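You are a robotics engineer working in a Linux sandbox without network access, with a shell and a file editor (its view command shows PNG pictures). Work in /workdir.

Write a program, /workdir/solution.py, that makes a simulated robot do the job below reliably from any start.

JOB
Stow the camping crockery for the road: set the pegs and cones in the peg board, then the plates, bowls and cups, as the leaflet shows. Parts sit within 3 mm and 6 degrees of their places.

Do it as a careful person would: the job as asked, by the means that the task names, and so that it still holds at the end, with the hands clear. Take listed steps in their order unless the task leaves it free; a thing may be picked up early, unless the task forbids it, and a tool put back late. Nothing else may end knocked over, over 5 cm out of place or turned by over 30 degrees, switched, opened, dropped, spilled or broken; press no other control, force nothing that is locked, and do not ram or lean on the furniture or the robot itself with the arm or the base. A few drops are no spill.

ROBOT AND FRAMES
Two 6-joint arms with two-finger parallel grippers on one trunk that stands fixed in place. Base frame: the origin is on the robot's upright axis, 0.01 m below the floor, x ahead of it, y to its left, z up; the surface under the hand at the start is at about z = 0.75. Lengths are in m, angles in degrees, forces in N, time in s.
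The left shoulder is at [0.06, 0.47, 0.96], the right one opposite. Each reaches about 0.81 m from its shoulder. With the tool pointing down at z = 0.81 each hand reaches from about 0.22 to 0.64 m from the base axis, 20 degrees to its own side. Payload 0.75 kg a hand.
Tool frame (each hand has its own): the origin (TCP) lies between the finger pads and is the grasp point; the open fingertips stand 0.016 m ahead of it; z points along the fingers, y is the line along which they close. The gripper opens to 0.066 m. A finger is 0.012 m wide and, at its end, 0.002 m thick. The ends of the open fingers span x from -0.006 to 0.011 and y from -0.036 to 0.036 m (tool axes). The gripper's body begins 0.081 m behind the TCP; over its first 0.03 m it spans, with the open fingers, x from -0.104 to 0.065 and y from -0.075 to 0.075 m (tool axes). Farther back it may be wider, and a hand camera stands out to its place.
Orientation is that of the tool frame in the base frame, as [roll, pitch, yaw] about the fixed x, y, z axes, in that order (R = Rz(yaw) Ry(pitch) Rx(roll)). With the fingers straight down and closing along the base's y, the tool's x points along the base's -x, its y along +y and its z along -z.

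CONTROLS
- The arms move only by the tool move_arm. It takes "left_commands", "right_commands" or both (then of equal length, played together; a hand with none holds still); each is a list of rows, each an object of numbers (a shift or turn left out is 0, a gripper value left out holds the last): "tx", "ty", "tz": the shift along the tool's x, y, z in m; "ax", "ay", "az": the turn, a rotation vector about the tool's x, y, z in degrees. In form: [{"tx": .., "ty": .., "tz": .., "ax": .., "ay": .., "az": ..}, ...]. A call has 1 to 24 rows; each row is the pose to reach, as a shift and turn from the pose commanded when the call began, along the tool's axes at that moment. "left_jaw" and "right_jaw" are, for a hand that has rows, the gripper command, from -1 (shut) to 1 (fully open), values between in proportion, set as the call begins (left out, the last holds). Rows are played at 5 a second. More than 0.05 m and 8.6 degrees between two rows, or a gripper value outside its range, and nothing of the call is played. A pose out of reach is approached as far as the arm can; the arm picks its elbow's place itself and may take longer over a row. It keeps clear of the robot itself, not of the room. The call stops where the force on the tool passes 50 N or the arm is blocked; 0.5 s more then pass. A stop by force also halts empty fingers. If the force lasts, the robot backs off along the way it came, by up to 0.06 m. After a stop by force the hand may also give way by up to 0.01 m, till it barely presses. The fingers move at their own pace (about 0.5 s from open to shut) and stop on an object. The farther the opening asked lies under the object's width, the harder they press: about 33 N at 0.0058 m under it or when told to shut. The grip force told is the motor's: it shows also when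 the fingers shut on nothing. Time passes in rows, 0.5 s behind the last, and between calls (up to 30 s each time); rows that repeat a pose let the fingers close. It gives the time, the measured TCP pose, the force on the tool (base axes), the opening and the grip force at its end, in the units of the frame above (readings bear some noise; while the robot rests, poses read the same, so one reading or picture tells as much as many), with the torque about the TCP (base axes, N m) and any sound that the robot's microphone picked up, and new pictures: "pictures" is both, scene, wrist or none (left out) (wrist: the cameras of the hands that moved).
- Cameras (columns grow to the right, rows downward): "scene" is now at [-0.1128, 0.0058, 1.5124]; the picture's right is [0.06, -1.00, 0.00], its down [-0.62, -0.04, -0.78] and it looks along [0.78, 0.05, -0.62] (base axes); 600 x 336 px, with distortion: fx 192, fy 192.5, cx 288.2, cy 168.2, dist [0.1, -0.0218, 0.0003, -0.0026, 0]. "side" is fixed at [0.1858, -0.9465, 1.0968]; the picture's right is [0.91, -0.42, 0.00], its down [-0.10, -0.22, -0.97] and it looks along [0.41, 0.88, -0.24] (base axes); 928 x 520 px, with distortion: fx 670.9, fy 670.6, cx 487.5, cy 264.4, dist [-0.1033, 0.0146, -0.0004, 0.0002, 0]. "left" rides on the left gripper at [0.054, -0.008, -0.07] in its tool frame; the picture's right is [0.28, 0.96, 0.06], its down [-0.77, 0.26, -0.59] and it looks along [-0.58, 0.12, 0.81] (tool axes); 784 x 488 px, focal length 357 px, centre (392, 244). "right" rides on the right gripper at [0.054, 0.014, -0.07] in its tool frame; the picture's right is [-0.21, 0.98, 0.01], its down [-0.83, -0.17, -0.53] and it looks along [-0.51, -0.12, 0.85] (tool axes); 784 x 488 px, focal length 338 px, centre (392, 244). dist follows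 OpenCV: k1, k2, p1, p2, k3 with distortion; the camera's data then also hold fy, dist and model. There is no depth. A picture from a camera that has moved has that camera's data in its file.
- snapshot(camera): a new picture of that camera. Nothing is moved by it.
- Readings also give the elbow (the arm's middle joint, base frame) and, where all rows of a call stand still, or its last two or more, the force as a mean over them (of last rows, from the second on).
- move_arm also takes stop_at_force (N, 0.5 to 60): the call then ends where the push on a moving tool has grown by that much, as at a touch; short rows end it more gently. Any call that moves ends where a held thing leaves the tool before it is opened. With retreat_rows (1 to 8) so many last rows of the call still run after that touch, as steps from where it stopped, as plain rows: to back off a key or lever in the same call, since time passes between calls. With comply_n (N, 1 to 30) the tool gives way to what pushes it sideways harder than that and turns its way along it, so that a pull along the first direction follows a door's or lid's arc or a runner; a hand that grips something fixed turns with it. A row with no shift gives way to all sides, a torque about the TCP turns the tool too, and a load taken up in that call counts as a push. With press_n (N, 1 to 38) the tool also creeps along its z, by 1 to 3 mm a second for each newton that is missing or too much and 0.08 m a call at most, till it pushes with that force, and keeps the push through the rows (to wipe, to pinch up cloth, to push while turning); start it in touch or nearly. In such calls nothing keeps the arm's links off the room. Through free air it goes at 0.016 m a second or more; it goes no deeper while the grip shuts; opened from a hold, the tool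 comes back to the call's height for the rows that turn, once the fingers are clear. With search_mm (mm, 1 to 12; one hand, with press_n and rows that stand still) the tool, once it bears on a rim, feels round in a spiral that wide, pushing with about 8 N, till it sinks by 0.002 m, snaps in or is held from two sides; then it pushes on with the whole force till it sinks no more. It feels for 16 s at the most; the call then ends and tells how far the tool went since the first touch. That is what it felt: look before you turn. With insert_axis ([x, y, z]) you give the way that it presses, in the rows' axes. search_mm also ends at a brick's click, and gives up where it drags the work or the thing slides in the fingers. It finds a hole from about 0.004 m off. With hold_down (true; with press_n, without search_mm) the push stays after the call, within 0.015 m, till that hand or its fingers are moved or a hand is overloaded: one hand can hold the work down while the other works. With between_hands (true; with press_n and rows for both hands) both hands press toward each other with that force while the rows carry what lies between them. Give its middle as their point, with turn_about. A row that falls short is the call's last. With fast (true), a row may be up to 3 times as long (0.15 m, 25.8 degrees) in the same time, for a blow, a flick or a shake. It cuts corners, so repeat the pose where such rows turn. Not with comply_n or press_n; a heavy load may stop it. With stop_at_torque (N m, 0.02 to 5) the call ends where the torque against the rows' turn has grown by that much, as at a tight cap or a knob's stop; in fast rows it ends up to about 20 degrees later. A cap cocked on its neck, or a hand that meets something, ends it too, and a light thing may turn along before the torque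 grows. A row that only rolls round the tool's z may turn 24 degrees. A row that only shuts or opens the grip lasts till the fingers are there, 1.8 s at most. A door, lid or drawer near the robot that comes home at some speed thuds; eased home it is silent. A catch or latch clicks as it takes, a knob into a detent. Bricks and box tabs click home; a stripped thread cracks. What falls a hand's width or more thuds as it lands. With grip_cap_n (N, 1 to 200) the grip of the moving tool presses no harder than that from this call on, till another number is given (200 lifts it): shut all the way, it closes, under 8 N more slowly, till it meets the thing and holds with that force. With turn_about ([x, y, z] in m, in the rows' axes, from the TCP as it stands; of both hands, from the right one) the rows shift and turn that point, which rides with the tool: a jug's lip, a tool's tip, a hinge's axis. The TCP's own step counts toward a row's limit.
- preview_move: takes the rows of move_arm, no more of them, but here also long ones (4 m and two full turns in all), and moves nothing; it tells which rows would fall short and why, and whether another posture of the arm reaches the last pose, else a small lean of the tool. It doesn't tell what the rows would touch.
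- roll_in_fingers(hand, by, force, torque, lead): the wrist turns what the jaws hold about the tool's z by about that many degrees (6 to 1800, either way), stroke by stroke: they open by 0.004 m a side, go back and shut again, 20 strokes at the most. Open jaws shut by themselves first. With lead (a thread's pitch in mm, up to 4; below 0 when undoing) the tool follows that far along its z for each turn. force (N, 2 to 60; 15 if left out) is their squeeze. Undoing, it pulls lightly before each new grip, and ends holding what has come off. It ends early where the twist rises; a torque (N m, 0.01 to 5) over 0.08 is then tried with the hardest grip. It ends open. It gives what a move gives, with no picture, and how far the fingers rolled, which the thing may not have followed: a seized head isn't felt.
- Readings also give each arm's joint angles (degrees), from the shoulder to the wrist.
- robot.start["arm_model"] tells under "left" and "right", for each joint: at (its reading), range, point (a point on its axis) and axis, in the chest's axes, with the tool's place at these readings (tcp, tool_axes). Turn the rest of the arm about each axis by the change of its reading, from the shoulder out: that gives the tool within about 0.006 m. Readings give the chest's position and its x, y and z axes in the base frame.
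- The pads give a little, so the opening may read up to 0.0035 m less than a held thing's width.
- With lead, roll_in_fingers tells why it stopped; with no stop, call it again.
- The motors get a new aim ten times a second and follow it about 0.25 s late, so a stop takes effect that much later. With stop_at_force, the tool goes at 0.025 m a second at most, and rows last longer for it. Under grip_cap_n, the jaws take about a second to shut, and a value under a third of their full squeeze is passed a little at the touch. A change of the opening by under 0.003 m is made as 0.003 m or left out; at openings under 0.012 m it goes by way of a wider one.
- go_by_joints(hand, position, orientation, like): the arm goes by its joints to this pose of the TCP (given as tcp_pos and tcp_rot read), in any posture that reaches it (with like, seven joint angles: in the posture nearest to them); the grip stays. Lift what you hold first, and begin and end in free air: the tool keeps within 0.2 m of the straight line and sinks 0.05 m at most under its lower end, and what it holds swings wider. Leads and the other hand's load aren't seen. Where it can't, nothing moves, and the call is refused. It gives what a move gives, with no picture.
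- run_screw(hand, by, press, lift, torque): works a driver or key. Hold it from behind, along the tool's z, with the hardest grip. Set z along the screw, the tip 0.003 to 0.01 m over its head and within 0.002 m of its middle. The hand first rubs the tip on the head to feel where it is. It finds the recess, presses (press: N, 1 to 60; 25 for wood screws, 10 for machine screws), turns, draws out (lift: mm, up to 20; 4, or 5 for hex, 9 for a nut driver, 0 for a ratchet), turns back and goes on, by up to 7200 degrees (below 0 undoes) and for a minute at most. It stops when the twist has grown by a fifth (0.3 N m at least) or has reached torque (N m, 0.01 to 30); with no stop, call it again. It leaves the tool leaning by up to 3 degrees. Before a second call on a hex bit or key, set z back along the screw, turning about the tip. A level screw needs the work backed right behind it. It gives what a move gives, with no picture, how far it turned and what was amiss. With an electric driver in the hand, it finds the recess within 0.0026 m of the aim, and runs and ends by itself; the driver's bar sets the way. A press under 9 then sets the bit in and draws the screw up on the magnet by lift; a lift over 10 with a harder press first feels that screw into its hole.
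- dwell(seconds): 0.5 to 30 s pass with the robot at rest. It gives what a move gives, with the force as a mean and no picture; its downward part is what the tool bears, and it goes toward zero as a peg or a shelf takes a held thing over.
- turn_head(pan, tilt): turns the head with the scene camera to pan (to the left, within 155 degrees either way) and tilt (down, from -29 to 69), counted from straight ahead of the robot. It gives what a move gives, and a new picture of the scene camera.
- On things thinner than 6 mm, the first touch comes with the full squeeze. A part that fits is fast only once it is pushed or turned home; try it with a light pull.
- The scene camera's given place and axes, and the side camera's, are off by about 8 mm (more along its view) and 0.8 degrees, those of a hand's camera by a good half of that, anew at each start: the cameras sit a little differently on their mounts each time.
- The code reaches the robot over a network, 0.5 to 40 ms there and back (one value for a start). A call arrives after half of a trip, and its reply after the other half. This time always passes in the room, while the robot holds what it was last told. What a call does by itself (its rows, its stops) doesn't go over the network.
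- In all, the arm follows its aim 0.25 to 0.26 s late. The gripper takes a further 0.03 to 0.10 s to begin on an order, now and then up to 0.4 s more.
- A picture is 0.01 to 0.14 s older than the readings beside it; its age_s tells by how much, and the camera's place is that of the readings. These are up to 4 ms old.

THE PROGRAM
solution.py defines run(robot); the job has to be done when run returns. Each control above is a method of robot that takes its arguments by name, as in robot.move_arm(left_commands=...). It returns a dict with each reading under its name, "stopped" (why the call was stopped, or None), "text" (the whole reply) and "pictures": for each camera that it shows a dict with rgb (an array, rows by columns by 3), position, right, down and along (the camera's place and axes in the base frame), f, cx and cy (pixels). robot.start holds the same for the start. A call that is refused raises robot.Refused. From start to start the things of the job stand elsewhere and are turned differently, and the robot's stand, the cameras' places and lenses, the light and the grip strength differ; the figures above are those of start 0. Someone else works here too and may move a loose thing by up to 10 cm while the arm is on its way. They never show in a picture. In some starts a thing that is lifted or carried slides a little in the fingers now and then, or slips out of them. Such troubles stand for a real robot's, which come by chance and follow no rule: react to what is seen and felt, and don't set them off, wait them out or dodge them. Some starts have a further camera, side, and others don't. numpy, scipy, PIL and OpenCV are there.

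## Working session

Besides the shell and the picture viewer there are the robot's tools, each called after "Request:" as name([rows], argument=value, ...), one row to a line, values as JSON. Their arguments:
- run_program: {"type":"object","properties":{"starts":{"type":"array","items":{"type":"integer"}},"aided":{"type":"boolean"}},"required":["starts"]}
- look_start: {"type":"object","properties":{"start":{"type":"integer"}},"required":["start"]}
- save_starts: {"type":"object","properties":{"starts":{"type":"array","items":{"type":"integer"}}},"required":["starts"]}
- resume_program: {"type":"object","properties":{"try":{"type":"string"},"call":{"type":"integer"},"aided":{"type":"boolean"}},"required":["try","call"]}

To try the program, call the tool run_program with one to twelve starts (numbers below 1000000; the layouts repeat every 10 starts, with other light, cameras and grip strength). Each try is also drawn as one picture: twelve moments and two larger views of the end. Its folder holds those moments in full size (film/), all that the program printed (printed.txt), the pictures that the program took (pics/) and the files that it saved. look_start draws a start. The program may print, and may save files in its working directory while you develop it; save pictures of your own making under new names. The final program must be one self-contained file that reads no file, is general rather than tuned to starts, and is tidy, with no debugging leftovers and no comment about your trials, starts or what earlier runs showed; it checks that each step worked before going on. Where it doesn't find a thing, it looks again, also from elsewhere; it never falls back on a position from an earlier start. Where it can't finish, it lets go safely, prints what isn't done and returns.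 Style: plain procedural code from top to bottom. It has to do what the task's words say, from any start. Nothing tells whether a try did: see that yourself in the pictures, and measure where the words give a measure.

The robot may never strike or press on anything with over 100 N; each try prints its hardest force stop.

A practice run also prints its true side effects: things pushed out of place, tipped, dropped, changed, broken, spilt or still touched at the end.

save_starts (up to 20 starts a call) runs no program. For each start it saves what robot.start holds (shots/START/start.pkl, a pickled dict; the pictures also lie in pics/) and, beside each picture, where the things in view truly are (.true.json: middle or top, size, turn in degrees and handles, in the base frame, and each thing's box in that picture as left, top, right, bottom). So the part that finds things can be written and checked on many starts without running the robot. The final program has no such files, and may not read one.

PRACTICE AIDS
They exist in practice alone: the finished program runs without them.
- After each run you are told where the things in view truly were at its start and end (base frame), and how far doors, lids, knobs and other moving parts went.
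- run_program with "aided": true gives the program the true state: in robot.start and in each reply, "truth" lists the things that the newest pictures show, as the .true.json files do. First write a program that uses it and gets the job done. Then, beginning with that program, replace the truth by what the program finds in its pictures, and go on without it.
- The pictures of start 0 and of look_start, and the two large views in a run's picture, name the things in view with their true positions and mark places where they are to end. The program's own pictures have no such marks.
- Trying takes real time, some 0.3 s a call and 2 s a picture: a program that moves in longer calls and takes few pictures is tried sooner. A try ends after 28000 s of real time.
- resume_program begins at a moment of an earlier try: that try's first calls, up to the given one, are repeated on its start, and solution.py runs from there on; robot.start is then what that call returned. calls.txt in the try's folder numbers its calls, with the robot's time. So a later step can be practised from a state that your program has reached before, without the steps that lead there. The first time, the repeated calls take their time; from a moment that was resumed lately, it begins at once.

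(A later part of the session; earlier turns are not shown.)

View /workdir/v/a.png

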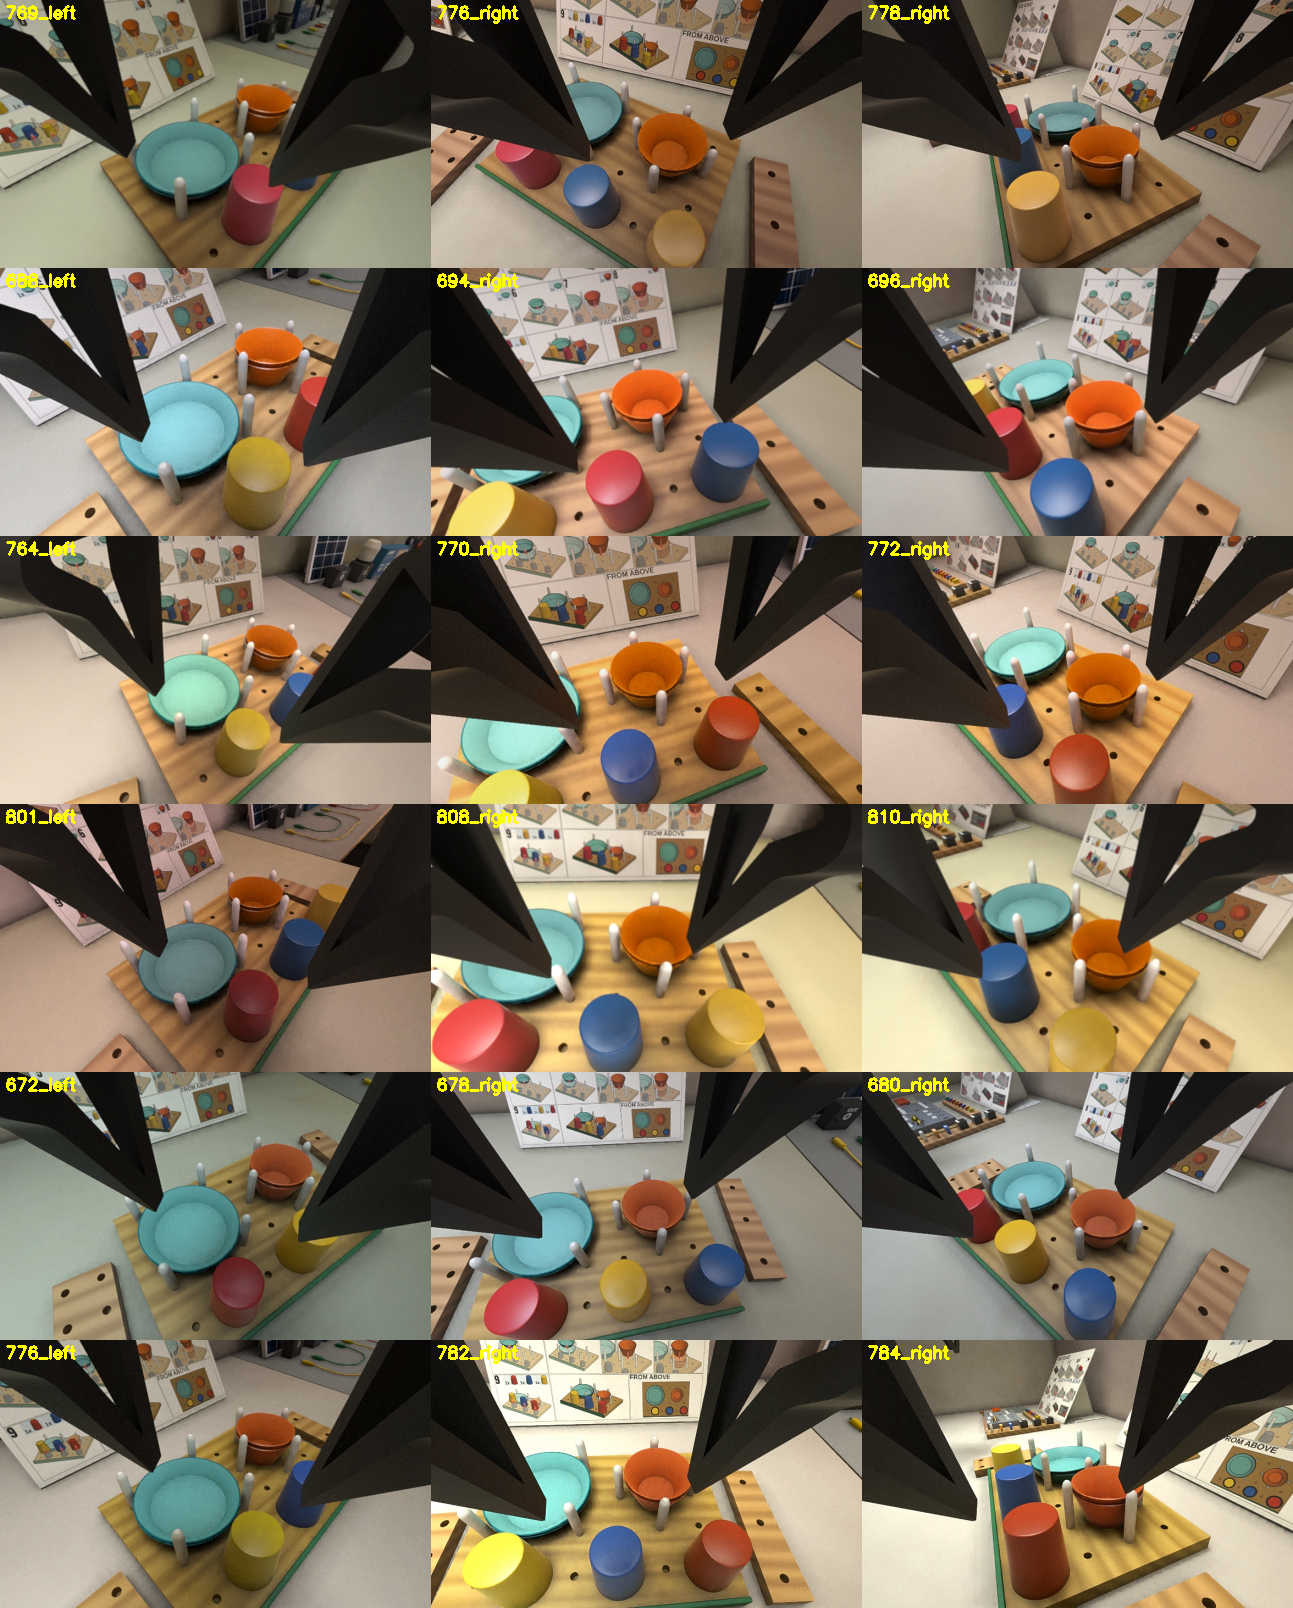

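View /workdir/v/b.png

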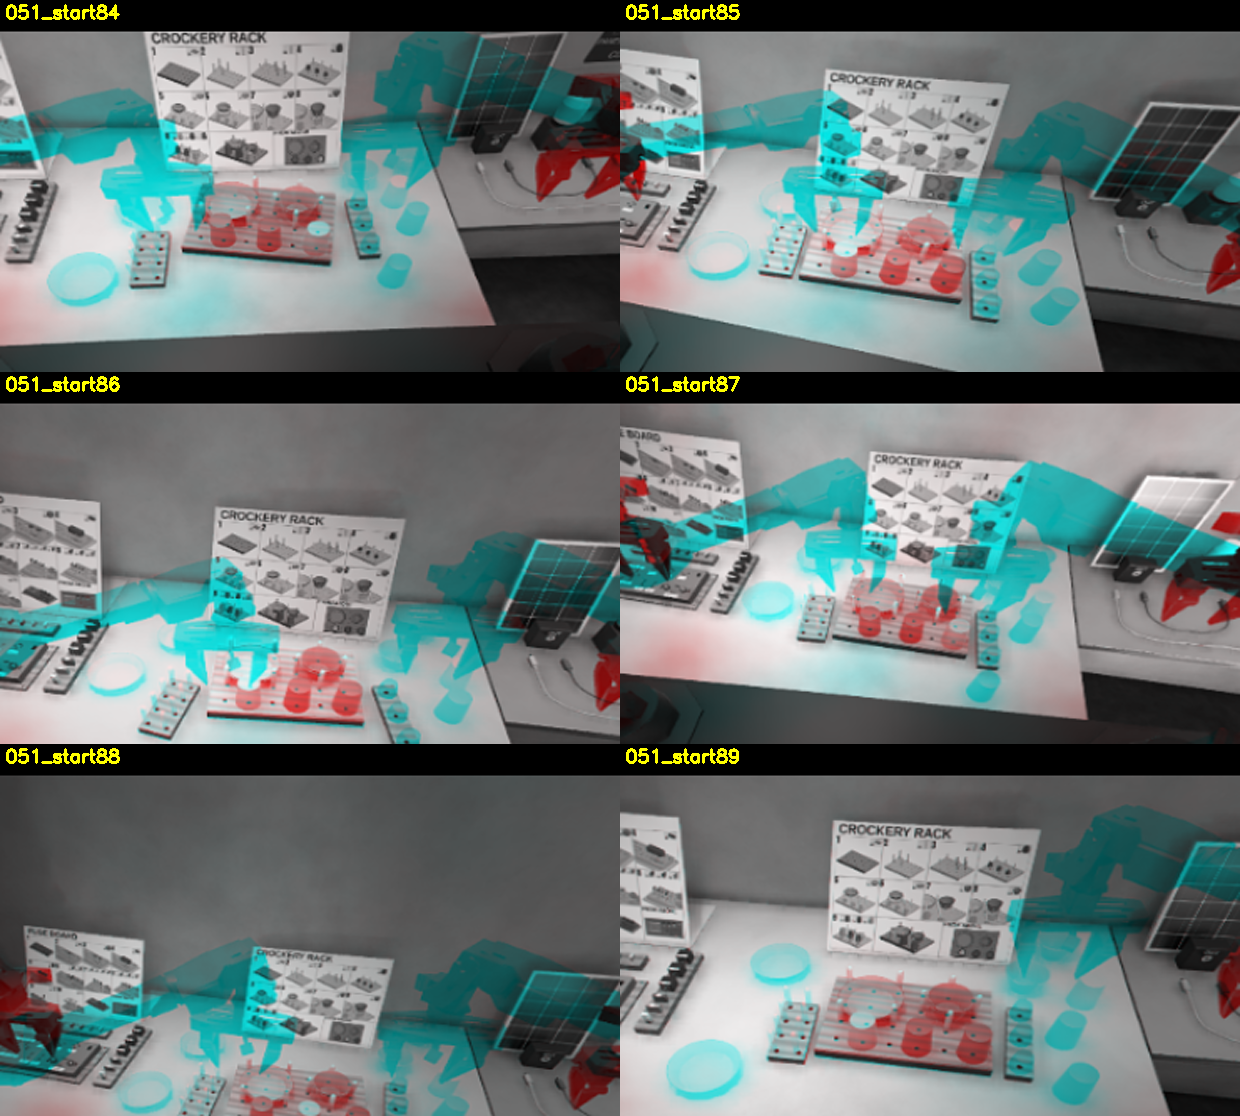

